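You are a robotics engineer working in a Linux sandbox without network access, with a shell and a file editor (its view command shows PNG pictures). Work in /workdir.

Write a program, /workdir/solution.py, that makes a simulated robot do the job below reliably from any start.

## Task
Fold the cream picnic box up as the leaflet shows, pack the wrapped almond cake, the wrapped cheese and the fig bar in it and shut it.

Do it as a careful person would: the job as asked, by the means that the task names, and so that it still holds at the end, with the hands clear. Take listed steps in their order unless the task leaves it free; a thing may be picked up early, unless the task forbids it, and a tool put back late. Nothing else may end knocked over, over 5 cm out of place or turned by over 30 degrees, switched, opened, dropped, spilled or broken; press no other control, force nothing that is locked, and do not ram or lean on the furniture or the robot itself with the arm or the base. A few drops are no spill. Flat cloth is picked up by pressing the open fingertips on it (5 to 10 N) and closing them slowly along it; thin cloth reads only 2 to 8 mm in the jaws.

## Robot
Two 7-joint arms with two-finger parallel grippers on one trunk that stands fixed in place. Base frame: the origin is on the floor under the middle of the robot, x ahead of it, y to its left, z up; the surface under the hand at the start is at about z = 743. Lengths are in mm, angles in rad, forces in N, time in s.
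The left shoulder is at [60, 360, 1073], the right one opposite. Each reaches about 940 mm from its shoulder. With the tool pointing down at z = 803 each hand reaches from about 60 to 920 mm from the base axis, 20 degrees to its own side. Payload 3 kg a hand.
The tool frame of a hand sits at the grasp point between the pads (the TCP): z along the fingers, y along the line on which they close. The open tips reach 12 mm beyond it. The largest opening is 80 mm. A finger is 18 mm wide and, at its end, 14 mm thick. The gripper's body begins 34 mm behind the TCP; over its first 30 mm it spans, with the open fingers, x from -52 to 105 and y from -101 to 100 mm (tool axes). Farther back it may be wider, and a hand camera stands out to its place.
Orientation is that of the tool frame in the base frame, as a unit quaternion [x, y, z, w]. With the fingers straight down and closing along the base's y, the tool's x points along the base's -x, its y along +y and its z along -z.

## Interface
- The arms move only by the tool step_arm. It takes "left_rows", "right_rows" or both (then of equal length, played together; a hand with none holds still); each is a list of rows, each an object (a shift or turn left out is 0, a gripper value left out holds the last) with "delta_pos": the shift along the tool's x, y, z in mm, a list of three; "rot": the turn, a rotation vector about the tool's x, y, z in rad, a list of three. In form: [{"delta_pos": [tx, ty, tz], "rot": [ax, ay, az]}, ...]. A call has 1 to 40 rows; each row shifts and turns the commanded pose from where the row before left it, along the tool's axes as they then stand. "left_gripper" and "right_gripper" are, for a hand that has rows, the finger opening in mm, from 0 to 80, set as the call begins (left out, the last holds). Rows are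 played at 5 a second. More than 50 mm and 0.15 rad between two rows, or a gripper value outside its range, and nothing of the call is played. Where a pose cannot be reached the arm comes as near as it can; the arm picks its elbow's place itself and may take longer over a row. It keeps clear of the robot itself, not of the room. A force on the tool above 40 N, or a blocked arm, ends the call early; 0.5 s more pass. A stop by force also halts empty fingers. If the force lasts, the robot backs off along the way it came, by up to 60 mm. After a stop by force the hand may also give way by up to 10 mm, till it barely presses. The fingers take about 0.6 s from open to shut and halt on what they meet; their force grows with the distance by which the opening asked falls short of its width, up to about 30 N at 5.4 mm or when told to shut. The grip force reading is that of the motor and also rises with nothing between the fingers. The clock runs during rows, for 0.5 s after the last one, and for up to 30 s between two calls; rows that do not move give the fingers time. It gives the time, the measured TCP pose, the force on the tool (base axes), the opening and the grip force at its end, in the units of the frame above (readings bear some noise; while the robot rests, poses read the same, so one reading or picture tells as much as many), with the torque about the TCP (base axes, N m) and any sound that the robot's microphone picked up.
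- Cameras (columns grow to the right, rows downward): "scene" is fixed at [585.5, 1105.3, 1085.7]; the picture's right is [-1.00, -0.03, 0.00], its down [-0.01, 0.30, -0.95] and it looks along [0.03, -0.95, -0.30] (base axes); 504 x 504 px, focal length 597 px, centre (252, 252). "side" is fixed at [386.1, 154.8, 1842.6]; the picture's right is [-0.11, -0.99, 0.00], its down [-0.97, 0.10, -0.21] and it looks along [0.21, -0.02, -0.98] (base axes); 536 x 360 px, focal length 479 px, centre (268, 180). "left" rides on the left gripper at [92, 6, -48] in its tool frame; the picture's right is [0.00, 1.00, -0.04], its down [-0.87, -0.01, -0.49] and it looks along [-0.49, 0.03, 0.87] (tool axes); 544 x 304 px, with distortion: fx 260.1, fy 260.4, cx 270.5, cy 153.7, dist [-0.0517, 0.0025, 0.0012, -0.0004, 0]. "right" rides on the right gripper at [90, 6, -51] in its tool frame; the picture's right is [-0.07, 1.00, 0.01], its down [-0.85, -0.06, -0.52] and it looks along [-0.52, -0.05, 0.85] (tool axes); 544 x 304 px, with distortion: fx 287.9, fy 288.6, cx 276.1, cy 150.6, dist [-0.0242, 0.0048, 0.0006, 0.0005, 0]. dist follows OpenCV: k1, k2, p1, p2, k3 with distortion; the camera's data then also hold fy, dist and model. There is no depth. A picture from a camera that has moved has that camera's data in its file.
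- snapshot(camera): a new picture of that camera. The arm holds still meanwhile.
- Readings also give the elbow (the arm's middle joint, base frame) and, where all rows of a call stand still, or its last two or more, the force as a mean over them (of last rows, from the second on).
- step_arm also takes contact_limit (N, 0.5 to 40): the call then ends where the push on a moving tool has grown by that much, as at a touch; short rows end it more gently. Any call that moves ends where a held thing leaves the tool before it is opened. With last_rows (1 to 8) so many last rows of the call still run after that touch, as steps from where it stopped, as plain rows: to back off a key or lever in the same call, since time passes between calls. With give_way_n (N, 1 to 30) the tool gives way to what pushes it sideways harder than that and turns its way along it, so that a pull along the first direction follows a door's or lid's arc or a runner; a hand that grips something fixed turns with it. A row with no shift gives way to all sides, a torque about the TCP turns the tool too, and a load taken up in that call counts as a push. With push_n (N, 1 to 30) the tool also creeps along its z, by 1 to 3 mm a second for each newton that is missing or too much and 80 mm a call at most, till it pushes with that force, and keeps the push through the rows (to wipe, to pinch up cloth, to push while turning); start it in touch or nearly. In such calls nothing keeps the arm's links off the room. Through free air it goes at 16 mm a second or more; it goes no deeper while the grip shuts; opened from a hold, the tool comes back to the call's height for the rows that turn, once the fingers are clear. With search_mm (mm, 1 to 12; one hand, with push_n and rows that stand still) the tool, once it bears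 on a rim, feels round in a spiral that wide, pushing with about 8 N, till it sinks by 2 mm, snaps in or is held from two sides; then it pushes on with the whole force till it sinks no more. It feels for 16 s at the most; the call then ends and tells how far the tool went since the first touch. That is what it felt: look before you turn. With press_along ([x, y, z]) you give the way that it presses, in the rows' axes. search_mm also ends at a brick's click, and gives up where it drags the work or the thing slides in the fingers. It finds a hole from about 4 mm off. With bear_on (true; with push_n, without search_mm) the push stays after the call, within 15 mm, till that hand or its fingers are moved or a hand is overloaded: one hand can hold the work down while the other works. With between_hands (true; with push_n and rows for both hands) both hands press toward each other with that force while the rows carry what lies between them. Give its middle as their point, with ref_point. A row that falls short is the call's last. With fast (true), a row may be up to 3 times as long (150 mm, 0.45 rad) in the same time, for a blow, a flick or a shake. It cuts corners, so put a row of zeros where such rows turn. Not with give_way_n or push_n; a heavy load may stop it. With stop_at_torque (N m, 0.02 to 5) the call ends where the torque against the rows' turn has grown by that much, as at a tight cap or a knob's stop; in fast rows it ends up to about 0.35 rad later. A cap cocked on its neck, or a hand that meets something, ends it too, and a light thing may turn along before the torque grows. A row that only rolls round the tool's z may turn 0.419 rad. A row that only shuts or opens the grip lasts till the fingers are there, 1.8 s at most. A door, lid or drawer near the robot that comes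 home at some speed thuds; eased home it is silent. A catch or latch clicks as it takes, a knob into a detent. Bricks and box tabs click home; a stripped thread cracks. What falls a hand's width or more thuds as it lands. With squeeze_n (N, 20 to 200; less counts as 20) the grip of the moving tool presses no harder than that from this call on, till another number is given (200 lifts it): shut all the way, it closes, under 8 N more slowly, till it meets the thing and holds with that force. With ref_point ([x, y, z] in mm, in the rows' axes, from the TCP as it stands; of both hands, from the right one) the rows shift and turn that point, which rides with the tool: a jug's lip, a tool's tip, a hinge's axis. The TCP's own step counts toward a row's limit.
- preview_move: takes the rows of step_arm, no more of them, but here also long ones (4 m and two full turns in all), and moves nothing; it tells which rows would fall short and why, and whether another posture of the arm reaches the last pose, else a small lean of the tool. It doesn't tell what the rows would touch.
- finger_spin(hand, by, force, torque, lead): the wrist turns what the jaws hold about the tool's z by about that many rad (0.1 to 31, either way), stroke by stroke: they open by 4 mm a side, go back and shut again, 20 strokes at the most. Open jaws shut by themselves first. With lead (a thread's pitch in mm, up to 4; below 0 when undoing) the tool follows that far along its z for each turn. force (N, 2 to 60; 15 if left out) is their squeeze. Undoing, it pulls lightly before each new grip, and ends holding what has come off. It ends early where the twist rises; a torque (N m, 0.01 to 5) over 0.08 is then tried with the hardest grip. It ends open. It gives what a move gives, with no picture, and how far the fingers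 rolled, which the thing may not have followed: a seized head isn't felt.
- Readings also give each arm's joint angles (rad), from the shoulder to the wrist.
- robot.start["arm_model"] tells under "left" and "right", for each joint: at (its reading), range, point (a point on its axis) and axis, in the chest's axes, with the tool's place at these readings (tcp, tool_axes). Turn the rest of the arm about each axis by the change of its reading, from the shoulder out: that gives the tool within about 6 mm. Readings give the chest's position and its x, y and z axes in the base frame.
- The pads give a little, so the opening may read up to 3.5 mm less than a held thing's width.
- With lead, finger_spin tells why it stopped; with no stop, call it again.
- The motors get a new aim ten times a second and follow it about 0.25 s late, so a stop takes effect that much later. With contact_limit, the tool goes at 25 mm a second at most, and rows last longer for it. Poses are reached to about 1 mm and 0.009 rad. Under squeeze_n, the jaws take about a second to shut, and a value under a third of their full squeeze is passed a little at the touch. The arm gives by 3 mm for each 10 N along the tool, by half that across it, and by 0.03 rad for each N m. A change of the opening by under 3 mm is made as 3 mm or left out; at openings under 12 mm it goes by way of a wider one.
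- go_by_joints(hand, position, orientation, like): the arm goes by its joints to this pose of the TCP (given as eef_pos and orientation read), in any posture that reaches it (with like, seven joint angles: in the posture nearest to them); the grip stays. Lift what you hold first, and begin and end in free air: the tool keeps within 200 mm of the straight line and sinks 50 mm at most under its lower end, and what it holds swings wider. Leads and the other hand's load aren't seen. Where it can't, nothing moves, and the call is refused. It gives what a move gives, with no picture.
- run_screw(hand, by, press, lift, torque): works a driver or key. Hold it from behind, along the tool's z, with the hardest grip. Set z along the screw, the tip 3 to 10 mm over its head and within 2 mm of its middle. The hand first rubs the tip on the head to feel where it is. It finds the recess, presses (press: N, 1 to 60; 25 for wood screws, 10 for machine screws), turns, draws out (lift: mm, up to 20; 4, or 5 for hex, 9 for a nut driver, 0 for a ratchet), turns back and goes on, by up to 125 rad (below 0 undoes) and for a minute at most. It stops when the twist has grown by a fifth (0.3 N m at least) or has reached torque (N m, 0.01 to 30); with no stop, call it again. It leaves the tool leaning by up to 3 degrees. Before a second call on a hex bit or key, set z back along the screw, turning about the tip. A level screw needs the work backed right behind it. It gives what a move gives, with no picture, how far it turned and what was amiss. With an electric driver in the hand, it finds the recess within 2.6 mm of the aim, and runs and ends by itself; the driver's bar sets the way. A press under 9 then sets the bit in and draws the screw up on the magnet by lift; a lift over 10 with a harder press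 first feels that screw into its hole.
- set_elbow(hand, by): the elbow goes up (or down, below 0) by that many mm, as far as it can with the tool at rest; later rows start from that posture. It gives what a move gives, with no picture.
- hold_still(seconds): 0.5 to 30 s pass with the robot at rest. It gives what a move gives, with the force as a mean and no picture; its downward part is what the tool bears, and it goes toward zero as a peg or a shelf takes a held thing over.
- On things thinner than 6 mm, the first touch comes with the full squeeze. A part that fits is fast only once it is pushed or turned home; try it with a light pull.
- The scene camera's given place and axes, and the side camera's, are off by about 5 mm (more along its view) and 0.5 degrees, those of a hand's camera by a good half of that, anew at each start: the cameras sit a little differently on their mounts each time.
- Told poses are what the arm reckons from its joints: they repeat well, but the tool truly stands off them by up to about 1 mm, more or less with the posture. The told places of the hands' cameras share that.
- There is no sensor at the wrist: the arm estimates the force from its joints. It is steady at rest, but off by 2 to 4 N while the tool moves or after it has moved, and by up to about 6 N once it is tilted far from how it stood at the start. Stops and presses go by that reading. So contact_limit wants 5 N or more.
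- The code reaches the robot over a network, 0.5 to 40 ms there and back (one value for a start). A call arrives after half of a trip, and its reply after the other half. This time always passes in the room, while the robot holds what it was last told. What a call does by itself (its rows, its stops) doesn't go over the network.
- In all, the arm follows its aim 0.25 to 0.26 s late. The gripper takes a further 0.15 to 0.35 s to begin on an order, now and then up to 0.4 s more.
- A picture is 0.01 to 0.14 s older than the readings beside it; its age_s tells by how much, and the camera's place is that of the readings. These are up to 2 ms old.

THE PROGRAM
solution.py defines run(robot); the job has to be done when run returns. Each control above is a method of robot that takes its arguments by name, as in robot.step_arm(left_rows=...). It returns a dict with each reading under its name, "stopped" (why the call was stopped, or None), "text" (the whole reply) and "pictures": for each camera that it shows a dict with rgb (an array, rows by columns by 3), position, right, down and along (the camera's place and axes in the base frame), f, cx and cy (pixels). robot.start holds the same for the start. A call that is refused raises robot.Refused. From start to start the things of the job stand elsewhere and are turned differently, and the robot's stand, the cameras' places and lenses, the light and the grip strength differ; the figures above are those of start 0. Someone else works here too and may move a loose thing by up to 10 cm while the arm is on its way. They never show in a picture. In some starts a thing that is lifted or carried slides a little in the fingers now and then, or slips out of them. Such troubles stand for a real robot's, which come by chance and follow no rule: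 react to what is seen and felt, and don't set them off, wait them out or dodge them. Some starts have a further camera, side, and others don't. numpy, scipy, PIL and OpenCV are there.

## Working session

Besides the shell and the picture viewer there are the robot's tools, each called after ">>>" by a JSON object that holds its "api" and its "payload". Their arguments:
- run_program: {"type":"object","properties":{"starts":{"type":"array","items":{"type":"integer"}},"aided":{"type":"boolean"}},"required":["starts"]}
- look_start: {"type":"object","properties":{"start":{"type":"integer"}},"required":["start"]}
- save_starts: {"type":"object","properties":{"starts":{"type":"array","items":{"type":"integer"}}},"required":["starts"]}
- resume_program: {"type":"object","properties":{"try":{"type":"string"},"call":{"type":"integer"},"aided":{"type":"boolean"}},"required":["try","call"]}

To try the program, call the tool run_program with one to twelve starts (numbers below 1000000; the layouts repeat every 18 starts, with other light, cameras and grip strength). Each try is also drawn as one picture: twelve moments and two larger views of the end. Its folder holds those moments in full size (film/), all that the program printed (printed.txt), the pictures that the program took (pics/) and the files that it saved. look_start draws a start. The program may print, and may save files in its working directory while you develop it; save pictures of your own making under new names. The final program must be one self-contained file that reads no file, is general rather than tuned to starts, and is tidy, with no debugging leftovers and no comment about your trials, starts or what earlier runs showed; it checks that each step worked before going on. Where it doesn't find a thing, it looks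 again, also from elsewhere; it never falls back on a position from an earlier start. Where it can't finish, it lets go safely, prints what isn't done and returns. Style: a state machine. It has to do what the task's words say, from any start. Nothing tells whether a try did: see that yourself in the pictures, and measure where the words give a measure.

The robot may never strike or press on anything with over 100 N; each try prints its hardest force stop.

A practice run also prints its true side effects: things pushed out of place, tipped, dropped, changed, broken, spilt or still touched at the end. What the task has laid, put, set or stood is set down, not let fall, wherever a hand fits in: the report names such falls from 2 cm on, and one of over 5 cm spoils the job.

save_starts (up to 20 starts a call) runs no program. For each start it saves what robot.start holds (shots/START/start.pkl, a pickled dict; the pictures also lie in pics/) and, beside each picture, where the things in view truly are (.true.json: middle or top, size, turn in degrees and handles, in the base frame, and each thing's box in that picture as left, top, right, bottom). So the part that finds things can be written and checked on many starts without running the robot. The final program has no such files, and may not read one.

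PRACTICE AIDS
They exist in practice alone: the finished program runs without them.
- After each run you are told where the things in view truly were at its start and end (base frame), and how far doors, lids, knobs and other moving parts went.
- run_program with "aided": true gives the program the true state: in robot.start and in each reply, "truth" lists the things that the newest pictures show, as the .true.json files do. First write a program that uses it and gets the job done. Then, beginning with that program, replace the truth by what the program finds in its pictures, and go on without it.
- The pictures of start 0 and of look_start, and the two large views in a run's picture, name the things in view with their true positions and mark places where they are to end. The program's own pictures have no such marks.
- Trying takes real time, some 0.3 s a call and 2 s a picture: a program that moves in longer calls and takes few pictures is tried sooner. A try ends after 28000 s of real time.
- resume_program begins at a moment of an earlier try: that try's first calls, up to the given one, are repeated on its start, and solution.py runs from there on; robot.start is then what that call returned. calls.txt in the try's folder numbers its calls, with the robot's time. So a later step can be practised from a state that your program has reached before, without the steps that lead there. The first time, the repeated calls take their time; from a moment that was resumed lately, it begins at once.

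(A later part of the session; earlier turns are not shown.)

```bash
cd /workdir && sed -n 295,376p src/e_job.py
```

```text
        self.folds[ear] = 0.575 * top
        self.arms.wait(4)
        self.arms.go(hand, *[behind(a) for a in sweep(top, 50, 18)], behind(50, 100), step=20)

    def fold_back_ears(self):
        self.pinch(RIGHT, self.near_grip(110), self.near_grip())
        for ear in self.short_of(BACK_EARS, 83):
            self.fold_ear(LEFT, ear, BACK_EARS[ear])
        self.release(RIGHT)
        return "check_tray"

    # ---- the front wall

    def hold_tray(self):
        self.pinch(LEFT, self.far_grip(110), self.far_grip())
        self.folds["far side"] = 80
        return "check_front" if "front" in self.folds else "fold_front_ears"

    def check_front(self):
        target = self.box.world((-20, -110, 30))
        views = [self.look({RIGHT: (target, self.box.yaw + yaw)}, 290, 40)[0] for yaw in (90, 20)]
        self.measure(views + [self.view(SCENE)], "front", "top", *FRONT_EARS)
        if self.folds["front"] > 35:
            return "roll_front"
        return "fold_front_ears" if self.short_of(FRONT_EARS, 58) else "raise_front"

    def fold_front_ears(self):
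        for ear in self.short_of(FRONT_EARS, 58):
            self.fold_ear(RIGHT, ear, FRONT_EARS[ear])
        return "check_front"

    def raise_front(self):
        """Lift the tray by its far wall, slip a finger under the front wall's edge and swing it up."""
        def pad(y, z):
            return self.box.pose((55, y, z), rot(X, 25), (0, -22, -4))

        def under(angle, reach):
            return pad(*folded("front", (0, FRONT_Y - reach, 0), {"front": angle})[1:])

        self.arms.go(RIGHT, pad(-226, 100), gap=44, free=True)
        self.arms.go(LEFT, self.far_grip(lift=32), step=6)
        self.arms.go(RIGHT, pad(-226, 26), step=12)
        self.arms.go(RIGHT, pad(-211, 26), step=5)
        self.arms.move({LEFT: [self.far_grip(lift=lift) for lift in np.linspace(32, 0, 8)],
                        RIGHT: [under(a, 109) for a in np.linspace(14, 22, 8)]})
        self.arms.go(RIGHT, *[under(a, 107) for a in sweep(25, 92, 4)])
        self.folds.update(front=48)
        self.arms.wait(3)
        self.arms.go(RIGHT, *[under(a, 108) for a in sweep(88, 46, 6)], pad(-190, 76), pad(-200, 130))
        return "check_front"

    def roll_front(self):
        """Push the front wall up and roll it over, one finger keeping the near side wall upright."""
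        def straddle(x, y, z, tilt):
            return self.box.pose((x + 80 * sind(40) * cosd(tilt), y, z), rot(Z, 40) @ rot(X, -tilt), (-FINGER_HALF, -40, 12))

        def rising(angle):
            return straddle(-128, -110 - 109 * cosd(angle), 109 * sind(angle) - 14, np.interp(angle, (50, 80), (20, 37)))

        def rolling(angle):
            reach = np.interp(angle, (50, 95), (43, 55))
            _, y, z = folded("top", (0, TOP_Y - reach, 0), {"front": 90, "top": angle})
            return straddle(-99.3, y, z, max(2, np.degrees(np.arcsin((z - 46) / 80))))

        self.arms.move({LEFT: [self.far_grip(lean=1)], RIGHT: [straddle(-128, -205, 150, 20)]}, step=25)
        if self.folds["top"] < 25:
            self.arms.go(RIGHT, straddle(-128, -205, 66, 20), step=25, free=True)
            self.arms.go(RIGHT, *[rising(a) for a in sweep(50, 90, 5)], straddle(-128, -106, 95, 37))
        else:
            self.arms.go(RIGHT, straddle(-128, -150, 95, 37), straddle(-128, -106, 95, 37), step=15)
        self.arms.go(RIGHT, straddle(-99, -104, 95, 37), step=5)
        self.folds.update(front=52, top=55, inner=45)
        self.arms.go(RIGHT, *[rolling(a) for a in sweep(6, 102, 6)])

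        position, axes = self.arms.aim[RIGHT]
        x, y, z = self.box.local(position + axes @ (0, -46.5, 12))

        def pinning(yaw, gap=80):
            return self.box.pose((x, y, z), rot(Z, yaw), (0, -gap / 2 - 6.5, 12))

        def astride(y, z, tilt):
            return self.box.pose((x, y, z), rot(X, tilt) @ RIM_TURN)
```

```bash
cd /workdir && cat src/b_vision.py src/c_food.py
```

```text
# ---------------------------------------------------------------- vision

# A thing made of flat slabs. place moves a slab's points for given values (crease angles, or sizes), which may be off
# by doubt. Against its background the thing has more of the colour strong and less of the colour weak.
Model = namedtuple("Model", "outlines thickness place doubt strong weak")
RED, GREEN, BLUE = np.eye(3, dtype=np.float32)
BOX = Model({name: panel[3] for name, panel in PANELS.items()}, CARD, folded, 15, RED, BLUE)


def lookup(image, pixels):
    """The image's values at these pixels; NaN outside the picture."""
    pixels = np.nan_to_num(pixels, nan=-9.0)
    return map_coordinates(image, [pixels[..., 1], pixels[..., 0]], order=1, cval=np.nan)


def unit_normals(steps):
    normals = np.stack([steps[..., 1], -steps[..., 0]], -1)
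    return normals / (np.linalg.norm(normals, axis=-1, keepdims=True) + 1e-9)


class View:
    """A picture with its camera. mounts holds each camera's shift and turn against its told place."""

    def __init__(self, camera, picture, mounts):
        self.camera, self.mounts = camera, mounts
        self.rgb = np.asarray(picture["rgb"], np.float32)
        self.position = np.array(picture["position"], float)
        self.axes = np.array([picture["right"], picture["down"], picture["along"]], float).T
        self.focal = np.array([picture["f"], picture.get("fy") or picture["f"]], float)
        self.centre = np.array([picture["cx"], picture["cy"]], float) - 0.5
        self.distortion = picture["dist"] if picture.get("dist") is not None else np.zeros(5)
        smooth = cv2.GaussianBlur(self.rgb, (0, 0), 1.0) + 10
        self.warmth = np.log(smooth[..., 0] / smooth[..., 2])      # the card is warmer than the table
        self.slopes = np.gradient(np.log(smooth.sum(2)))[::-1]

    def placement(self):
        mount = self.mounts[self.camera]
        return self.position + self.axes @ mount[:3], self.axes @ rot(mount[3:], 1)

    def project(self, points):
        position, axes = self.placement()
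        seen = (points - position) @ axes
        depth = np.where(seen[..., 2] > 5, seen[..., 2], np.nan)
        x, y = seen[..., 0] / depth, seen[..., 1] / depth
        k1, k2, p1, p2, k3 = self.distortion
        r2 = np.minimum(x * x + y * y, 2.5)
        gain = 1 + r2 * (k1 + r2 * (k2 + r2 * k3))
        bent = [x * gain + 2 * p1 * x * y + p2 * (r2 + 2 * x * x), y * gain + p1 * (r2 + 2 * y * y) + 2 * p2 * x * y]
        return self.centre + self.focal * np.stack(bent, -1)

    def cover(self, model, frame, values):
        """The part of the picture that a model covers."""
        mask = np.zeros(self.rgb.shape[:2], np.uint8)
        for slab, outline in model.outlines.items():
            corners = np.vstack([at_height(outline, 0), at_height(outline, model.thickness)])
            pixels = self.project(frame.world(model.place(slab, corners, values)))
            pixels = pixels[np.isfinite(pixels).all(1)]
            if len(pixels) > 2:
                hull = cv2.convexHull(np.round(np.clip(pixels, -3000, 3000) * 8).astype(np.int32))
                cv2.fillConvexPoly(mask, hull, 1, shift=3)
        return mask.astype(np.float32)


class Silhouette:
    """The points on a model's edges that a view shows against the background."""

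    def __init__(self, view, model, frame, values, spacing=7):
        def pixels(slab, points, z):
            return view.project(frame.world(model.place(slab, at_height(points, z), values)))

        mask = view.cover(model, frame, values)
        self.view, self.model, self.points, self.directions = view, model, {}, {}
        for name, outline in model.outlines.items():
            points, directions = along_outline(outline, spacing)
            lower, upper = pixels(name, points, 0), pixels(name, points, model.thickness)
            normals = unit_normals(pixels(name, points + directions, 0) - lower)
            kept, ways = [], []
            for sign in (1, -1):
                on_top = np.sum((upper - lower) * normals, 1) * sign > 0
                edge = np.where(on_top[:, None], upper, lower)
                inside, near, far = (lookup(mask, edge + sign * d * normals) for d in (-3, 2, 6))
                free = (inside > 0.9) & (near < 0.1) & (far < 0.1)
                kept.append(at_height(points, model.thickness * on_top)[free])
                ways.append(at_height(sign * directions, 0)[free])
            self.points[name], self.directions[name] = np.vstack(kept), np.vstack(ways)
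        self.normals = unit_normals(self.pixels(frame, values, 1) - self.pixels(frame, values))
        self.found = None

    def local(self, values, ahead=0):
        return np.vstack([self.model.place(name, points + ahead * self.directions[name], values)
                          for name, points in self.points.items()])

    def pixels(self, frame, values, ahead=0):
        return self.view.project(frame.world(self.local(values, ahead)))

    def search(self, frame, values, reach):
        """Look for the edge within reach pixels of each point, in a colour mix in which shadows do not show."""
        start = self.pixels(frame, values)
        offsets = np.arange(-reach - 3, reach + 3.1, 0.5)
        lines = start[:, None] + offsets[:, None] * self.normals[:, None]
        beside = unit_normals(self.normals)[:, None]
        strong, weak = (sum(lookup(image, lines + d * beside) for d in (-1.2, 0, 1.2)) + 15
                        for image in (self.view.rgb @ self.model.strong, self.view.rgb @ self.model.weak))
        ratio = np.min(gaussian_filter1d(strong, 3, axis=1) / gaussian_filter1d(weak, 3, axis=1), 1, keepdims=True)
        where, steepness = steepest_fall((strong - ratio * weak) / np.max(strong, 1, keepdims=True), offsets)
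        self.found = start + np.where((steepness > 0.025) & (abs(where) <= reach), where, np.nan)[:, None] * self.normals

    def misses(self, frame, values):
        return np.sum((self.found - self.pixels(frame, values)) * self.normals, 1)


def steepest_fall(profiles, offsets):
    """For each profile: the offset at which it falls most steeply, and that slope."""
    step = offsets[1] - offsets[0]
    slope = np.nan_to_num(-gaussian_filter1d(profiles, 2, axis=1, order=1, mode="nearest") / step)
    peak = np.argmax(slope[:, 1:-1], 1) + 1
    before, top, after = (slope[np.arange(len(slope)), peak + i] for i in (-1, 0, 1))
    return offsets[peak] + step * np.clip((after - before) / (2 * (2 * top - before - after) + 1e-9), -1, 1), top


def scan_for_box(view, frame, folds, shift, turn):
    """The frame, within that shift and turn of the given one, in which the box's outline fits a view best."""
    outline = Silhouette(view, BOX, frame, folds, spacing=14)
    points, ahead = outline.local(folds), outline.local(folds, 1)
    steps = sweep(-shift, shift, 12)
    origins = frame.origin + np.array([(x, y, 0) for x in steps for y in steps])
    best = (-np.inf, frame)
    for yaw in frame.yaw + sweep(-turn, turn, 4):
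        turned = Frame(frame.origin, yaw)
        normals = unit_normals(view.project(turned.world(ahead)) - view.project(turned.world(points)))
        pixels = view.project(origins[:, None] + points @ turned.axes.T)
        contrast = lookup(view.warmth, pixels - 4 * normals) - lookup(view.warmth, pixels + 4 * normals)
        scores = np.clip(np.nan_to_num(contrast), -0.2, 0.2).sum(1)
        if scores.max() > best[0]:
            best = (scores.max(), Frame(origins[scores.argmax()], yaw))
    return best[1]


class Sighting:
    """A model's frame and its loose values, fitted to its outline in some views.

    The frame's height may be off by height_doubt. With calibrate, the cameras' mounts are fitted as well."""

    def __init__(self, views, model, frame, values, loose=(), height_doubt=0.01, calibrate=False, reaches=(12, 6, 3)):
        self.frame, self.values = frame, dict(values)
        mounts = views[0].mounts
        cameras = sorted({view.camera for view in views}) if calibrate else []
        doubts = [300, 300, height_doubt, 90] + [model.doubt] * len(loose)
        for camera in cameras:
            doubts += [5, 5, 8, 0.5, 0.5, 0.5] if camera == SCENE else [3, 3, 4, 0.3, 0.3, 0.3]
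        doubts = np.array(doubts, float)
        state = np.concatenate([np.zeros(4 + len(loose))] + [mounts[camera] for camera in cameras])

        def residuals(guess):
            self.frame = Frame(frame.origin + guess[:3], frame.yaw + guess[3], frame.pitch)
            self.values.update({name: values.get(name, 0) + change for name, change in zip(loose, guess[4:])})
            mounts.update(zip(cameras, guess[4 + len(loose):].reshape(-1, 6)))
            misses = np.nan_to_num(np.concatenate([o.misses(self.frame, self.values) for o in self.outlines]))
            return np.concatenate([0.7 * misses / (1 + (misses / slack) ** 2) ** 0.4, guess / doubts])

        for reach in reaches:
            slack = reach / 3
            self.outlines = [Silhouette(view, model, self.frame, self.values) for view in views]
            for outline in self.outlines:
                outline.search(self.frame, self.values, reach)
            state = least_squares(residuals, state, method="lm", x_scale=np.minimum(doubts, 3), ftol=1e-4).x
            residuals(state)

    def agreement(self):
        """The share of the outline that lies where the fit puts it."""
        hits = np.concatenate([abs(o.misses(self.frame, self.values)) < 1.6 for o in self.outlines])
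        return hits.sum() / max(len(hits), 8)


def crease_angle(views, frame, folds, panel):
    """The angle at which a panel's edges lie best on lines in the pictures, and the box covers most that is card."""
    _, crease, outward, _ = PANELS[panel]
    edges = {}
    for name in carried_by(panel):
        points, directions = along_outline(PANELS[name][3], 4)
        moving = (points - crease) @ outward[:2] > 6
        edges[name] = np.array([at_height(p[moving], CARD / 2) for p in (points, points + directions)])
    likenesses = []
    for view in views:
        mask = view.cover(BOX, frame, folds)
        require(0 < mask.mean() < 1, "the box is out of sight")
        card, table = (np.median(view.warmth[part]) for part in (mask > 0, cv2.dilate(mask, np.ones((41, 41))) > mask))
        likenesses.append(np.clip((view.warmth - table) / max(card - table, 0.05), 0.2, 0.8) - 0.5)

    def score(angle):
        trial, total = {**folds, panel: angle}, 0
        here, ahead = frame.world(np.hstack([folded(name, points, trial) for name, points in edges.items()]))
        for view, likeness in zip(views, likenesses):
            pixels = view.project(here)
            normals = unit_normals(view.project(ahead) - pixels)
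            across = pixels + np.multiply.outer(sweep(-3, 3, 1), normals)
            slope = sum(lookup(view.slopes[i], across) * normals[:, i] for i in (0, 1))
            total += np.minimum(abs(np.nan_to_num(slope)), 0.1).sum()
            total += 0.013 * np.sum(view.cover(BOX, frame, trial) * likeness)
        return total

    return max(sweep(0, 105, 2.5), key=score)

# ---------------------------------------------------------------- the foods

FIG_BAR, CAKE, CHEESE = "fig bar", "almond cake", "cheese"
USUAL_SIZE = {FIG_BAR: (101, 32.5, 17), CAKE: (86, 50.5, 20.5), CHEESE: (68, 42, 18)}
BOARD = 10                                  # the serving board's thickness


def food_model(name):
    length, width, height = USUAL_SIZE[name]
    outline = np.array([(-1, -1), (1, -1), (1, 1), (-1, 1)]) * (length / 2, width / 2)
    colours = ((RED + BLUE) / 2, GREEN) if name == FIG_BAR else (RED, BLUE)
    return Model({name: outline}, height, stretched, 5, *colours)


def card_cast(views, frame):
    """The colour cast of the camera that took these views of the flat blank."""
    pixels = np.vstack([view.rgb[view.cover(BOX, frame, {}) > 0] for view in views])
    colour = np.median(pixels, 0) / (1, 0.92, 0.78)
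    return colour / colour.mean()


def wrapper_likeness(name, rgb):
    """From 0 to 1: how much each colour is that of the food's purple, orange or yellow wrapper."""
    red, green, blue = np.moveaxis(rgb + 6, -1, 0)
    if name == FIG_BAR:
        return np.interp(np.log(np.minimum(red, blue) / green), (0.04, 0.16), (0, 1))
    hue = (green - blue) / np.maximum(red - blue, 1)
    band = (0.15, 0.3, 0.57, 0.66) if name == CAKE else (0.58, 0.68, 1.1, 1.3)
    return np.interp(np.log(red / blue), (0.45, 0.8), (0, 1)) * np.interp(hue, band, (0, 1, 1, 0))


def spot_food(name, views, casts, table):
    """The frame of the patch that looks most like the food when seen from above, and a score up to 1."""
    cell, (length, width, height) = 4, USUAL_SIZE[name]
    ground = np.stack(np.broadcast_arrays(*np.ogrid[200:1000:cell, -620:620:cell], table + BOARD + height / 2), -1)
    layers = np.array([lookup(wrapper_likeness(name, cv2.blur(view.rgb, (3, 3)) / casts[view.camera]), view.project(ground))
                       for view in views])
    likeness = np.nansum(layers, 0) / np.maximum(np.isfinite(layers).sum(0), 1)
    offsets = np.stack(np.broadcast_arrays(*np.ogrid[-84:85:cell, -84:85:cell], 0), -1)
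    best = (-1, None)
    for yaw in range(0, 180, 10):
        beyond = np.max(abs(offsets @ rot(Z, yaw))[..., :2] - (length / 2, width / 2), -1)
        patch, ring = beyond < 0, (beyond > 10) & (beyond < 24)
        scores = cv2.filter2D(likeness, -1, patch / patch.sum() - 2 * ring / ring.sum())
        if scores.max() > best[0]:
            best = (scores.max(), Frame(ground.reshape(-1, 3)[scores.argmax()] - Z * height / 2, yaw))
    return best[::-1]
```

```bash
cd /workdir && cat src/z_dev.py mk.py tv.py; ls; ls tries 2>/dev/null | tail
```

```text
# ================= dev harness
import pickle, base64, sys, time, traceback
SHORT={'left side':'L','right side':'R','left front ear':'LF','right front ear':'RF','left back ear':'LB','right back ear':'RB','front wall':'F','wall top':'T','inner wall':'I','back wall':'B','lid':'Lid','left lid wing':'LW','right lid wing':'RW','lid flap':'Fl'}
class Quit(BaseException): pass
class Spy:
    def __init__(s,robot):
        s.r=robot; s.start=robot.start; s.Refused=robot.Refused; s.n=0; s.trace=[]; s.job=None; s.pics=[]
    def __getattr__(s,name):
        def f(**k):
            fr=sys._getframe(1); st=[]
            while fr:
                if isinstance(fr.f_locals.get('self'),Job) and fr.f_code.co_name not in ('run','wrapped'): st.append((fr.f_code.co_name,fr.f_lineno))
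                fr=fr.f_back
            if HOOK: k=HOOK(s,name,k,st) or k
            rep=getattr(s.r,name)(**k); s.n+=1
            e=dict(kind='call',n=s.n,name=name,stack=st[::-1],args={a:(len(v) if a.endswith('rows') else v) for a,v in k.items()},last={a:v for a,v in rep.items() if a!='pictures'},aim=dict(s.job.arms.aim))
            if s.job.box is not None: e['box']=(s.job.box.origin,s.job.box.yaw)
            if name=='snapshot':
                p=dict(rep['pictures'][k['camera']]); p['rgb']=cv2.imencode('.png',np.asarray(p['rgb']))[1]; e['pic']=p
            s.trace.append(e); return rep
        return f
HOOK=None
LAST=[]; _init=Sighting.__init__
def _logged(s,*a,**k): _init(s,*a,**k); LAST[:]=LAST[-1:]+[s]
Sighting.__init__=_logged
class DevJob(Job):
    def note(self,kind,**k): self.spy.trace.append(dict(kind=kind,n=self.spy.n,state=self.state,**k))
    def view(self,camera):
        v=Job.view(self,camera); v.n=self.spy.n; return v
    def probe(self,name,views): self.note('probe',name=name,views=[v.n for v in views],box=(self.box.origin,self.box.yaw),folds=dict(self.folds),mounts=dict(self.mounts))
    def sight(self,views,loose=(),**o):
        pre=dict(views=[v.n for v in views],box0=(self.box.origin,self.box.yaw),folds0=dict(self.folds),mounts=dict(self.mounts),loose=self.__dict__.pop('panels',loose),options=o)
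        try: Job.sight(self,views,loose,**o)
        finally: self.note('sight',box=(LAST[-1].frame.origin,LAST[-1].frame.yaw),folds=dict(LAST[-1].values),agree=LAST[-1].agreement(),**pre)
    def measure(self,views,*panels): self.panels=panels; return Job.measure(self,views,*panels)
    def box_has_moved(self):
        m=Job.box_has_moved(self); self.note('moved',here=LAST[-2].agreement(),best=LAST[-1].agreement()); return m
    def sight_food(self,views,frame,sizes,**o):
        S=Job.sight_food(self,views,frame,sizes,**o); name=self.food_name()
        self.note('food',name=name,views=[v.n for v in views],frame0=(frame.origin,frame.yaw),frame=(S.frame.origin,S.frame.yaw),size=stretched(name,USUAL_SIZE[name],S.values),agree=S.agreement(),mounts=dict(self.mounts),casts=self.casts,options=o); return S
    def memory(self):
        d={k:v for k,v in self.__dict__.items() if k not in ('arms','spy','blank_views','food','food_views') and not callable(v)}
        def enc(v):
            if isinstance(v,Frame): return ('Frame',v.origin,v.yaw,v.pitch)
            if type(v).__name__=='Food': return ('Food',[enc(x) for x in v])
            if type(v) is dict: return {a:enc(b) for a,b in v.items()}
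            return v
        return pickle.dumps(dict(job=enc(d),aim=self.arms.aim,arms={k:getattr(self.arms,k) for k in('clicks','pinching','home','home_joints')},n=self.spy.n))
    def __getattribute__(self,name):
        v=object.__getattribute__(self,name)
        if name!='state' and name==object.__getattribute__(self,'__dict__').get('state') and sys._getframe(1).f_code.co_name=='run':
            self.note('state',memory=self.memory())
            if name in STOP_AT: raise Quit
        return v
def run(robot):
    spy=Spy(robot)
    if RESUME:
        m=pickle.loads(base64.b64decode(RESUME)); job=DevJob.__new__(DevJob); job.arms=Arms(spy)
        def dec(v):
            if type(v) is tuple and len(v) and isinstance(v[0],str) and v[0]=='Frame': return Frame(*v[1:])
            if type(v) is tuple and len(v) and isinstance(v[0],str) and v[0]=='Food': return Food(*[dec(x) for x in v[1]])
            if type(v) is dict: return {a:dec(b) for a,b in v.items()}
            return v
        spy.start=dict(spy.start,pictures={h:dict(position=np.zeros(3),along=np.zeros(3)) for h in HANDS}); job=DevJob(spy)
        job.__dict__.update(dec(m['job'])); job.arms.aim=m['aim']; job.arms.__dict__.update(m.get('arms',{})); spy.n=m['n']
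        if FORCE_STATE: job.state=FORCE_STATE
    else: job=DevJob(spy)
    job.spy=spy; spy.job=job
    import builtins
    globals()['print']=lambda *a,**k:(job.note('print',text=' '.join(map(str,a))),builtins.print(*a,**k))
    try: job.run()
    except Quit: pass
    except Exception as e: job.note('print',text='CRASH '+traceback.format_exc()[-700:] if not isinstance(e,Setback) else 'SETBACK '+str(e))
    finally: pickle.dump(spy.trace,open('trace.pkl','wb'))
"""mk.py [final] [@try[_start]:state[:k]] [stop=a,b] [as=state] [+extra.py]"""
import sys,glob,pickle,base64
A=sys.argv[1:]; src=''.join(open(f).read() for f in sorted(glob.glob('src/[a-y]_*.py')))
if 'final' not in A:
    res=None; stop=(); force=None; extra=''
    for a in A:
        if a[0]=='@':
            t,st,*k=a[1:].split(':'); t,*s=t.split('_'); d=glob.glob(f'runs/{int(t):03d}_start{s[0] if s else "*"}')[0]
            e=[e for e in pickle.load(open(d+'/trace.pkl','rb')) if e['kind']=='state' and e['state']==st][int(k[0]) if k else 0]
            res=base64.b64encode(e['memory']).decode(); print(d,'call',e['n'])
        if a.startswith('stop='): stop=tuple(a[5:].split(','))
        if a.startswith('as='): force=a[3:]
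        if a[0]=='+': extra+=open(a[1:]).read()
    src+=open('src/z_dev.py').read()+f'RESUME={res!r}\nSTOP_AT={stop!r}\nFORCE_STATE={force!r}\n'+extra
compile(src,'solution.py','exec'); open('solution.py','w').write(src); print(len(src.splitlines()),'lines')
"""tv.py try[_start] [from to | state]: trace viewer"""
import sys,glob,pickle,numpy as np,cv2,re
from scipy.spatial.transform import Rotation as Rot
SHORT={'left side':'L','right side':'R','left front ear':'LF','right front ear':'RF','left back ear':'LB','right back ear':'RB','front wall':'F','wall top':'T','inner wall':'I','back wall':'B','lid':'Lid','left lid wing':'LW','right lid wing':'RW','lid flap':'Fl'}
MINE=dict(zip(['near side','far side','near front ear','far front ear','near back ear','far back ear','front','top','inner','back','lid','near wing','far wing','flap'],SHORT.values()))
FOOD={'wrapped almond cake':'cake','wrapped cheese':'cheese','fig bar':'fig'}
def dirs(a):
    t,*s=a.split('_'); return sorted(glob.glob(f'runs/{int(t):03d}_start{s[0] if s else "*"}'),key=lambda d:int(d.split('start')[1]))
def load(d):
    T=pickle.load(open(d+'/trace.pkl','rb')); W={}; last={}
    for e in T:
        if e['kind']=='call':
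            last={**last,**e['last']}; e['last']=last; t={x['name'].replace('cream picnic box ',''):x for x in last.get('truth') or []}; W=dict(W)
            for k,v in SHORT.items():
                if k in t: W[v]=t[k]['now']
            for k,v in FOOD.items():
                if k in t: W[v]=t[k]
            if 'cream picnic box' in t:
                b=t['cream picnic box']; M={'left side':(-96.5,0),'right side':(96.5,0),'front wall':(0,-101.6),'back wall':(0,101.5)}
                m=np.array([(0,0)]+[v for k,v in M.items() if k in t])@[1,1j]; w=np.array([b['centre'][:2]]+[t[k]['pivot'][:2] for k in M if k in t])@[1,1j]; y=b['yaw']
                if len(m)>2: y+=np.clip((np.degrees(np.angle(np.sum((w-w.mean())*np.conj(m-m.mean()))))-y+180)%360-180,-.5,.5)
                o=w.mean()-np.exp(1j*np.radians(y))*m.mean(); W['box']=np.array([o.real,o.imag,b['centre'][2]-1.6,y]); W['tilt']=b['tilt']
        e['W']=W
    return T
f0=lambda v:','.join(f'{x:.0f}' for x in v).replace('-0,','0,'); f1=lambda v:','.join(f'{x:.1f}' for x in v)
def events(e):
    o=[]
    for ln in e['last']['text'].split('\n'):
        if ln.startswith('heard'): o.append(ln)
        if 'out of reach' in ln: o.append('SHORT '+ln[0]+' '+re.sub(r' \(1 is at the shoulder\)','',ln[ln.index('(')+1:])[:70])
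    if e['last'].get('stopped'): o.append('STOP '+e['last']['stopped'][11:90].split(';')[0].split('(the')[0])
    return o
def brief(d):
    T=load(d); o=[d[5:]]; peak=0
    for e in T:
        W=e['W']
        if e['kind']=='state':
            if peak>30: o.append(f'F{peak:.0f}')
            peak=0; o.append(f"|{e['state']}@{e['n']}")
        elif e['kind']=='call':
            o+=[f"[{e['n']} {x}]" for x in events(e)]; peak=max(peak,*[np.linalg.norm(e['last'].get(h+'_ft_force',0)) for h in ('left','right')])
        elif e['kind']=='print': o.append('<<'+e['text']+'>>')
        elif e['kind']=='moved' and '-q' not in sys.argv: o.append(f"m{e['here']*100:.0f}/{e['best']*100:.0f}")
        elif e['kind']=='food' and len(e['views'])<4 and '-q' not in sys.argv: o.append(f"a{e['agree']*100:.0f}")
        elif e['kind']=='food' and len(e['views'])>3 and '-q' not in sys.argv:
            t=W[{'fig bar':'fig','almond cake':'cake'}.get(e['name'],e['name'])]; c=e['frame'][0]-t['centre']+(0,0,t['size'][2]/2)
            o.append(f"({e['name'][:3]} {f0(c)} {(e['frame'][1]-t['yaw']+90)%180-90:.0f}d s{f1(e['size']-t['size'])} a{e['agree']*100:.0f})")
        elif e['kind']=='sight' and 'box' in W and len(e['views'])>1 and '-q' not in sys.argv:
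            err=np.r_[e['box'][0],e['box'][1]]-W['box']
            o.append(f"({f0(err[:3])+f',{err[3]:.1f}'} a{e['agree']*100:.0f}"+''.join(f" {MINE[k]}{e['folds'][k]:.0f}/{W.get(MINE[k],np.nan):.0f}" for k in e['loose'] if k in MINE)+')')
    o.append('END '+' '.join(f"{k}={W[k]:.0f}" for k in SHORT.values() if k in W and abs(W[k])>1))
    if 'box' in W:
        B=Rot.from_euler('z',W['box'][3],degrees=True).as_matrix()
        o+=[f"{k}({f0((W[k]['centre']-W['box'][:3])@B)})" for k in FOOD.values() if k in W]
    print(*o)
def full(d,sel):
    T=load(d); shown={}; st=None
    for e in T:
        if e['kind']=='state': st=e['state']
        on=st in sel or (sel[0].isdigit() and int(sel[0])<=e['n']<=int(sel[1]))
        if e['kind']=='print' and on: print('<<',e['text'])
        if e['kind']!='call' or e['name']=='snapshot' or 'box' not in e: continue
        W=e['W']; B=Rot.from_euler('z',e['box'][1],degrees=True).as_matrix(); l=e['last']; o=[e['n'],f"{e['stack'][-1][0][:6]}:{e['stack'][-1][1]}"]
        for h in ('left','right'):
            F=np.array(l[h+'_ft_force'])@B
            if h+'_rows' in e['args'] or np.linalg.norm(F)>7:
                p=(np.array(l[h+'_eef_pos'])+Rot.from_quat(l[h+'_orientation']).apply((0,0,12))-e['box'][0])@B
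                o.append(f"{h[0].upper()}({f0(p[:2])},{p[2]:.1f})F({f0(F)})"+(f"g{e['args'][h+'_gripper']:.1f}>{l[h+'_finger_gap']}/{l[h+'_gripper_force']}" if h+'_gripper' in e['args'] else ''))
        now={k:f"{W[k]:.0f}".replace('-0','0') for k in SHORT.values() if k in W}
        if 'box' in W: now['box']=f0(W['box'])+f"/{W['tilt']}"
        for k in FOOD.values():
            if k in W: now[k]=f0(W[k]['centre'])+f"/{W[k]['yaw']:.0f}/{W[k]['tilt']}"
        o+=[f'{k}={v}' for k,v in now.items() if v!=shown.get(k,'0')]; shown=now
        if on: print(*o,*events(e))
if __name__=='__main__':
    A=[a for a in sys.argv[1:] if a[0]!='-']
    for d in dirs(A[0]): full(d,A[1:]) if A[1:] else brief(d)
av.py
b.py
cam.py
e.sh
e1.py
ed.py
f1.py
f2.py
g1.py
g2.py
g3.py
gv.py
h1.py
jv.py
kin.py
l.sh
lib0.py
lib1.py
mk.py
mv.py
ortho_all.py
pics
pv.py
runs
s1.py
s2.py
s3.py
s4.py
shots
solution.py
src
src_058
start0
t.py
t1.py
t10.py
t11.py
t12.py
t2.py
t3.py
t4.py
t5.py
t6.py
t7.py
t8.py
t9.py
truth.py
tv.py
v
v1.py
v2.py
v3.py
vl.py
w1.py
x1.py
```

```bash
cd /workdir && python3 tv.py 59_121; python3 tv.py 59_121 20 80; echo; python3 tv.py 59_112 raise_sides; echo; python3 tv.py 59_116 raise_sides recover
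```

```text
059_start121 |find_blank@0 (0,0,1,0.1 a93) |crease_sides@9 m83/83 (0,0,1,0.1 a93) |check_tray@27 (0,1,0,0.2 a48 R33/33 L37/36 RB2/1 LB2/1) |raise_sides@32 m46/51 [40 STOP row 19 (left hand): the arm was blocked (hand on something outside)] <<raise_sides: stopped in row 19 (left hand): the arm was blocked (hand on something outside); the commanded pose is now the measured one>> |recover@40 [42 SHORT r row 8: the arm would meet the other arm; short by 8.0 mm and 0.0 rad)] [43 SHORT r row 1: the arm would meet the other arm; short by 24.0 mm and 0.0 rad)] [44 SHORT r row 1: the arm would meet the other arm; short by 41.0 mm and 0.0 rad)] m33/58 |check_tray@47 (0,0,0,-0.1 a63 R41/44 L36/36 RB12/1 LB0/1) |raise_sides@51 m56/60 [59 STOP row 18 (left hand): the arm was blocked (hand on something outside)] <<raise_sides: stopped in row 18 (left hand): the arm was blocked (hand on something outside); the commanded pose is now the measured one>> |recover@59 [61 SHORT r row 8: the arm would meet the other arm; short by 17.0 mm and 0.0 rad)] [62 SHORT r row 1: the arm would meet the other arm; short by 35.0 mm and 0.0 rad)] m22/55 |check_tray@65 (0,0,0,0.2 a62 R44/46 L46/47 RB12/0 LB0/1) |raise_sides@69 m59/62 [77 STOP row 15 (left hand): the arm was blocked (hand on something outside)] <<raise_sides: stopped in row 15 (left hand): the arm was blocked (hand on something outside); the commanded pose is now the measured one>> |recover@77 [79 SHORT r row 7: the arm would meet the other arm; short by 16.0 mm and 0.0 rad)] [80 SHORT r row 1: the arm would meet the other arm; short by 34.0 mm and 0.0 rad)] <<recover: the robot refused: row 1 steps farther than a row can; nothing moved>> |recover@80 [81 SHORT r row 1: the arm would meet the other arm; short by 20.0 mm and 0.0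 rad)] <<recover: the robot refused: row 1 steps farther than a row can; nothing moved>> |recover@81 [82 SHORT r row 1: the arm would meet the other arm; short by 13.0 mm and 0.0 rad)] <<recover: the robot refused: row 1 steps farther than a row can; nothing moved>> |recover@82 [83 SHORT r row 1: the arm would meet the other arm; short by 13.0 mm and 0.0 rad)] <<recover: the robot refused: row 1 steps farther than a row can; nothing moved>> |recover@83 [84 SHORT r row 1: the arm would meet the other arm; short by 13.0 mm and 0.0 rad)] <<recover: the robot refused: row 1 steps farther than a row can; nothing moved>> |recover@84 [85 SHORT r row 1: the arm would meet the other arm; short by 13.0 mm and 0.0 rad)] <<recover: the robot refused: row 1 steps farther than a row can; nothing moved>> |recover@85 [86 SHORT r row 1: the arm would meet the other arm; short by 13.0 mm and 0.0 rad)] <<recover: the robot refused: row 1 steps farther than a row can; nothing moved>> |recover@86 [87 SHORT r row 1: the arm would meet the other arm; short by 13.0 mm and 0.0 rad)] <<recover: the robot refused: row 1 steps farther than a row can; nothing moved>> |recover@87 [88 SHORT r row 1: the arm would meet the other arm; short by 13.0 mm and 0.0 rad)] <<recover: the robot refused: row 1 steps farther than a row can; nothing moved>> |recover@88 [89 SHORT r row 1: the arm would meet the other arm; short by 13.0 mm and 0.0 rad)] <<recover: the robot refused: row 1 steps farther than a row can; nothing moved>> |give_up@89 <<Not done: folding the box, packing the fig bar, packing the almond cake, packing the cheese, shutting the lid>> [90 SHORT r row 1: the arm would meet the other arm; short by 13.0 mm and 0.0 rad)] <<The hands may not be clear: the robot refused: row 1 steps farther than a row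 can; nothing moved>> END L=52 R=48 LW=1 cake(102,-414,22) cheese(74,-483,20) fig(18,-556,20)
20 crease:876 L(155,1,6.9)F(8,2,-1) R(-157,1,5.3)F(-10,0,1) B=-1 box=674,243,742,17/1
21 crease:878 L(157,2,10.8)F(13,3,-1) R(-158,2,7.7)F(-14,-1,1) L=2 R=2 LB=1 RB=1 F=1 box=674,244,754,18/2
22 crease:886 L(3,73,10.0)F(13,0,-2) R(-302,154,8.6)F(-14,2,0) box=499,306,754,3/1
23 crease:889 L(153,1,6.8)F(27,4,3) R(-159,3,4.3)F(-29,-4,2) L=14 R=17 B=1 box=497,307,739,3/1
24 crease:890 L(127,0,33.8)F(6,4,4) R(-129,2,34.8)F(-8,-1,4) L=68 R=63 B=0 box=497,307,736,3/0
25 crease:891 L(127,0,33.8)F(6,4,4) R(-128,2,34.9)F(-7,-2,4)
26 crease:891 L(146,-0,18.1)F(-1,2,-0) R(-146,0,18.6)F(-1,-2,-0) L=40 R=36 box=499,305,737,3/0
27 crease:892 L(155,0,129.1)F(-1,2,-1) R(-155,-0,129.9)F(1,-1,1) L=36 R=33 box=499,306,737,3/0
28 look:759 L(11,182,198.6)F(-1,1,-2)g80.0>80.1/0.1 R(9,-190,185.7)F(1,-1,-0)g80.0>80.1/0.0
29 look:761
33 raise_:910 L(100,200,200.1)F(-1,2,-2)
34 raise_:911 R(-165,0,71.9)F(0,0,-1)g70.0>69.9/0.0
35 raise_:911 L(168,-0,70.3)F(-2,1,1)g70.0>69.9/0.2
37 raise_:913 L(168,0,6.0)F(-1,1,-2) R(-166,-1,6.1)F(1,-1,1)
38 raise_:913 L(145,0,12.3)F(7,3,3) R(-142,2,13.1)F(-6,-2,3) L=46 R=42 box=499,306,736,3/0
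39 raise_:913 L(145,-1,11.6)F(5,2,2) R(-141,1,13.3)F(-7,-2,3) L=47 box=499,305,736,3/0
40 raise_:916 L(109,1,27.8)F(4,2,-0) R(-109,2,25.9)F(-2,-1,1) L=88 R=88 box=500,306,737,3/0 STOP row 19 (left hand): the arm was blocked (hand on something outside)
<< raise_sides: stopped in row 19 (left hand): the arm was blocked (hand on something outside); the commanded pose is now the measured one
41 let_go:726 L(107,-0,189.9)F(-1,1,0) L=28 R=44 F=0 LW=1 box=531,308,737,2/0
42 let_go:726 R(-107,2,145.7)F(1,-1,-0) L=36 box=530,307,737,2/0 SHORT r row 8: the arm would meet the other arm; short by 8.0 mm and 0.0 rad)
43 let_go:726 R(-108,2,148.2)F(0,-1,-1) SHORT r row 1: the arm would meet the other arm; short by 24.0 mm and 0.0 rad)
44 let_go:726 R(-108,2,148.1)F(0,-1,-1) SHORT r row 1: the arm would meet the other arm; short by 41.0 mm and 0.0 rad)
45 let_go:728 R(-7,-555,265.9)F(0,0,1)
46 let_go:728 L(49,-13,262.6)F(-1,1,-2)
48 look:759 L(13,183,198.3)F(-1,0,1)g80.0>80.1/0.1 R(8,-191,185.6)F(2,-2,-1)g80.0>80.1/0.1
52 raise_:910 L(101,200,200.1)F(-1,1,-0)
53 raise_:911 R(-167,-0,71.9)F(2,0,1)g70.0>69.9/0.1
54 raise_:911 L(162,-0,69.2)F(0,1,-2)g70.0>69.9/0.1
56 raise_:913 L(162,-1,5.9)F(-1,0,-0) R(-166,0,7.4)F(0,0,2)
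57 raise_:913 L(136,1,9.5)F(2,0,2) R(-141,0,12.7)F(-2,-1,1) L=50 R=54 box=529,308,736,2/0
58 raise_:913 L(106,1,9.5)F(1,2,-1) R(-171,-4,11.7)F(1,-2,1) L=51 box=498,306,737,3/0
59 raise_:916 L(107,1,21.0)F(2,0,-0) R(-109,0,27.2)F(-2,-2,2) L=90 R=90 box=499,306,736,3/0 STOP row 18 (left hand): the arm was blocked (hand on something outside)
<< raise_sides: stopped in row 18 (left hand): the arm was blocked (hand on something outside); the commanded pose is now the measured one
60 let_go:726 L(106,2,189.4)F(-1,1,-1) L=52 R=50 F=1 B=-1 box=524,304,810,0/41
61 let_go:726 R(-108,-0,156.2)F(1,-1,1) L=47 R=46 RF=-1 RB=0 F=0 B=0 box=522,304,737,1/0 SHORT r row 8: the arm would meet the other arm; short by 17.0 mm and 0.0 rad)
62 let_go:726 R(-108,-0,155.9)F(1,-1,1) SHORT r row 1: the arm would meet the other arm; short by 35.0 mm and 0.0 rad)
63 let_go:728 R(-6,-556,267.3)F(-1,0,0)
64 let_go:728 L(48,-13,261.9)F(0,2,-1)
66 look:759 L(13,181,199.5)F(-2,2,-0)g80.0>80.1/0.0 R(8,-190,185.0)F(-1,0,1)g80.0>80.1/0.2
70 raise_:910 L(100,200,199.6)F(-1,0,-1)
71 raise_:911 R(-160,-1,73.7)F(1,-1,2)g70.0>69.9/0.0
72 raise_:911 L(161,1,71.6)F(-1,1,-0)g70.0>69.9/0.1
74 raise_:913 L(161,-1,6.1)F(-1,1,-1) R(-159,0,9.0)F(1,0,0)
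75 raise_:913 L(136,0,10.4)F(3,1,2) R(-134,-0,13.5)F(-3,0,0) L=60 R=55 box=521,304,736,1/0
76 raise_:913 L(113,6,10.8)F(1,2,-1) R(-156,-4,13.2)F(1,-1,1) L=59 R=57 box=500,305,737,3/0
77 raise_:916 L(106,1,20.6)F(3,0,-1) R(-107,0,21.2)F(-3,-2,2) L=92 R=90 box=499,305,737,3/0 STOP row 15 (left hand): the arm was blocked (hand on something outside)
<< raise_sides: stopped in row 15 (left hand): the arm was blocked (hand on something outside); the commanded pose is now the measured one
78 let_go:726 L(106,1,190.2)F(0,1,-1) L=61 R=53 F=1 B=-1 box=524,304,810,0/40
79 let_go:726 R(-107,0,137.4)F(0,-1,-0) L=52 R=48 F=0 B=0 box=547,310,737,3/0 SHORT r row 7: the arm would meet the other arm; short by 16.0 mm and 0.0 rad)
80 let_go:726 R(-107,0,137.1)F(0,-1,-1) SHORT r row 1: the arm would meet the other arm; short by 34.0 mm and 0.0 rad)
<< recover: the robot refused: row 1 steps farther than a row can; nothing moved

31 raise_:910 L(100,200,199.6)F(0,-1,0)
32 raise_:911 R(-166,1,70.6)F(-1,-1,2)g70.0>69.9/0.0
33 raise_:911 L(168,-0,70.9)F(-1,-1,0)g70.0>69.9/0.1
35 raise_:913 L(168,-0,6.8)F(2,-1,0) R(-167,0,6.9)F(1,0,2)
36 raise_:913 L(145,0,13.0)F(7,0,1) R(-144,0,11.9)F(-5,-3,2) L=45 R=41
37 raise_:913 L(145,0,13.1)F(7,0,1) R(-143,1,12.5)F(-7,-3,4) L=46
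38 raise_:916 L(104,1,29.4)F(8,0,0) R(-105,1,27.1)F(-6,-1,2) L=94 R=94 box=500,304,733,3/0
39 raise_:916 L(87,0,18.8)F(5,0,6) R(-90,2,17.3)F(-3,-1,7) L=129 R=134 LB=0 RB=0 F=0 box=501,304,733,3/0
40 raise_:916 L(87,0,18.6)F(4,0,6) L=130 R=135 RF=-1 RB=-1
41 raise_:916 L(128,-0,24.2)F(0,0,1) R(-128,-0,21.1)F(2,0,0) L=74 R=78
42 raise_:917 L(149,1,130.2)F(0,0,-1) R(-148,0,129.3)F(1,-1,-0)

36 raise_:910 L(100,200,200.2)F(0,0,0)
37 raise_:911 R(-167,-0,70.9)F(0,1,0)g70.0>69.9/0.1
38 raise_:911 L(151,47,154.6)F(4,1,0)g70.0>69.9/0.1 SHORT l row 5: the arm would meet the other arm; short by 15.0 mm and 0.0 rad)
<< raise_sides: the robot refused: row 1 steps farther than a row can; nothing moved
39 let_go:726 L(151,47,189.6)F(1,0,0)
40 let_go:726 R(-167,-1,189.3)F(0,1,0)
41 let_go:728 R(-75,-593,245.9)F(1,0,1)
42 let_go:728 L(33,-152,227.6)F(2,2,-3)
48 raise_:910 L(100,200,200.3)F(0,0,-0)
49 raise_:911 R(-168,0,72.0)F(1,0,-1)g70.0>69.9/0.0
50 raise_:911 L(103,189,197.3)F(3,1,0)g70.0>69.9/0.1 SHORT l row 1: the arm would meet the other arm; short by 24.0 mm and 0.0 rad)
<< raise_sides: the robot refused: row 1 steps farther than a row can; nothing moved
51 let_go:726 R(-169,-0,190.1)F(0,0,-1)
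52 let_go:728 R(-74,-594,246.0)F(1,0,-0)
53 let_go:728 L(-31,36,353.6)F(1,2,-0)
59 raise_:910 L(100,200,200.0)F(2,-1,-1)
60 raise_:911 R(-168,-0,71.9)F(0,0,1)g70.0>69.9/0.0
61 raise_:911 L(106,184,194.9)F(0,0,-0)g70.0>69.9/0.0 SHORT l row 1: the arm would meet the other arm; short by 18.0 mm and 0.0 rad)
<< raise_sides: the robot refused: row 1 steps farther than a row can; nothing moved
62 let_go:726 R(-169,-1,189.4)F(1,0,0)
63 let_go:728 R(-72,-593,245.4)F(1,1,1)
64 let_go:728 L(-30,31,351.8)F(1,0,-1)
70 raise_:910 L(100,200,200.0)F(1,1,-1)
71 raise_:911 R(-169,-1,70.8)F(0,0,1)g70.0>69.9/0.0
72 raise_:911 L(105,184,195.6)F(1,1,-0)g70.0>69.9/0.1 SHORT l row 1: the arm would meet the other arm; short by 20.0 mm and 0.0 rad)
<< raise_sides: the robot refused: row 1 steps farther than a row can; nothing moved
73 let_go:726 R(-169,-2,190.3)F(0,0,0)
74 let_go:728 R(-71,-593,245.6)F(0,0,0)
75 let_go:728 L(-30,32,352.2)F(-1,0,-1)
```

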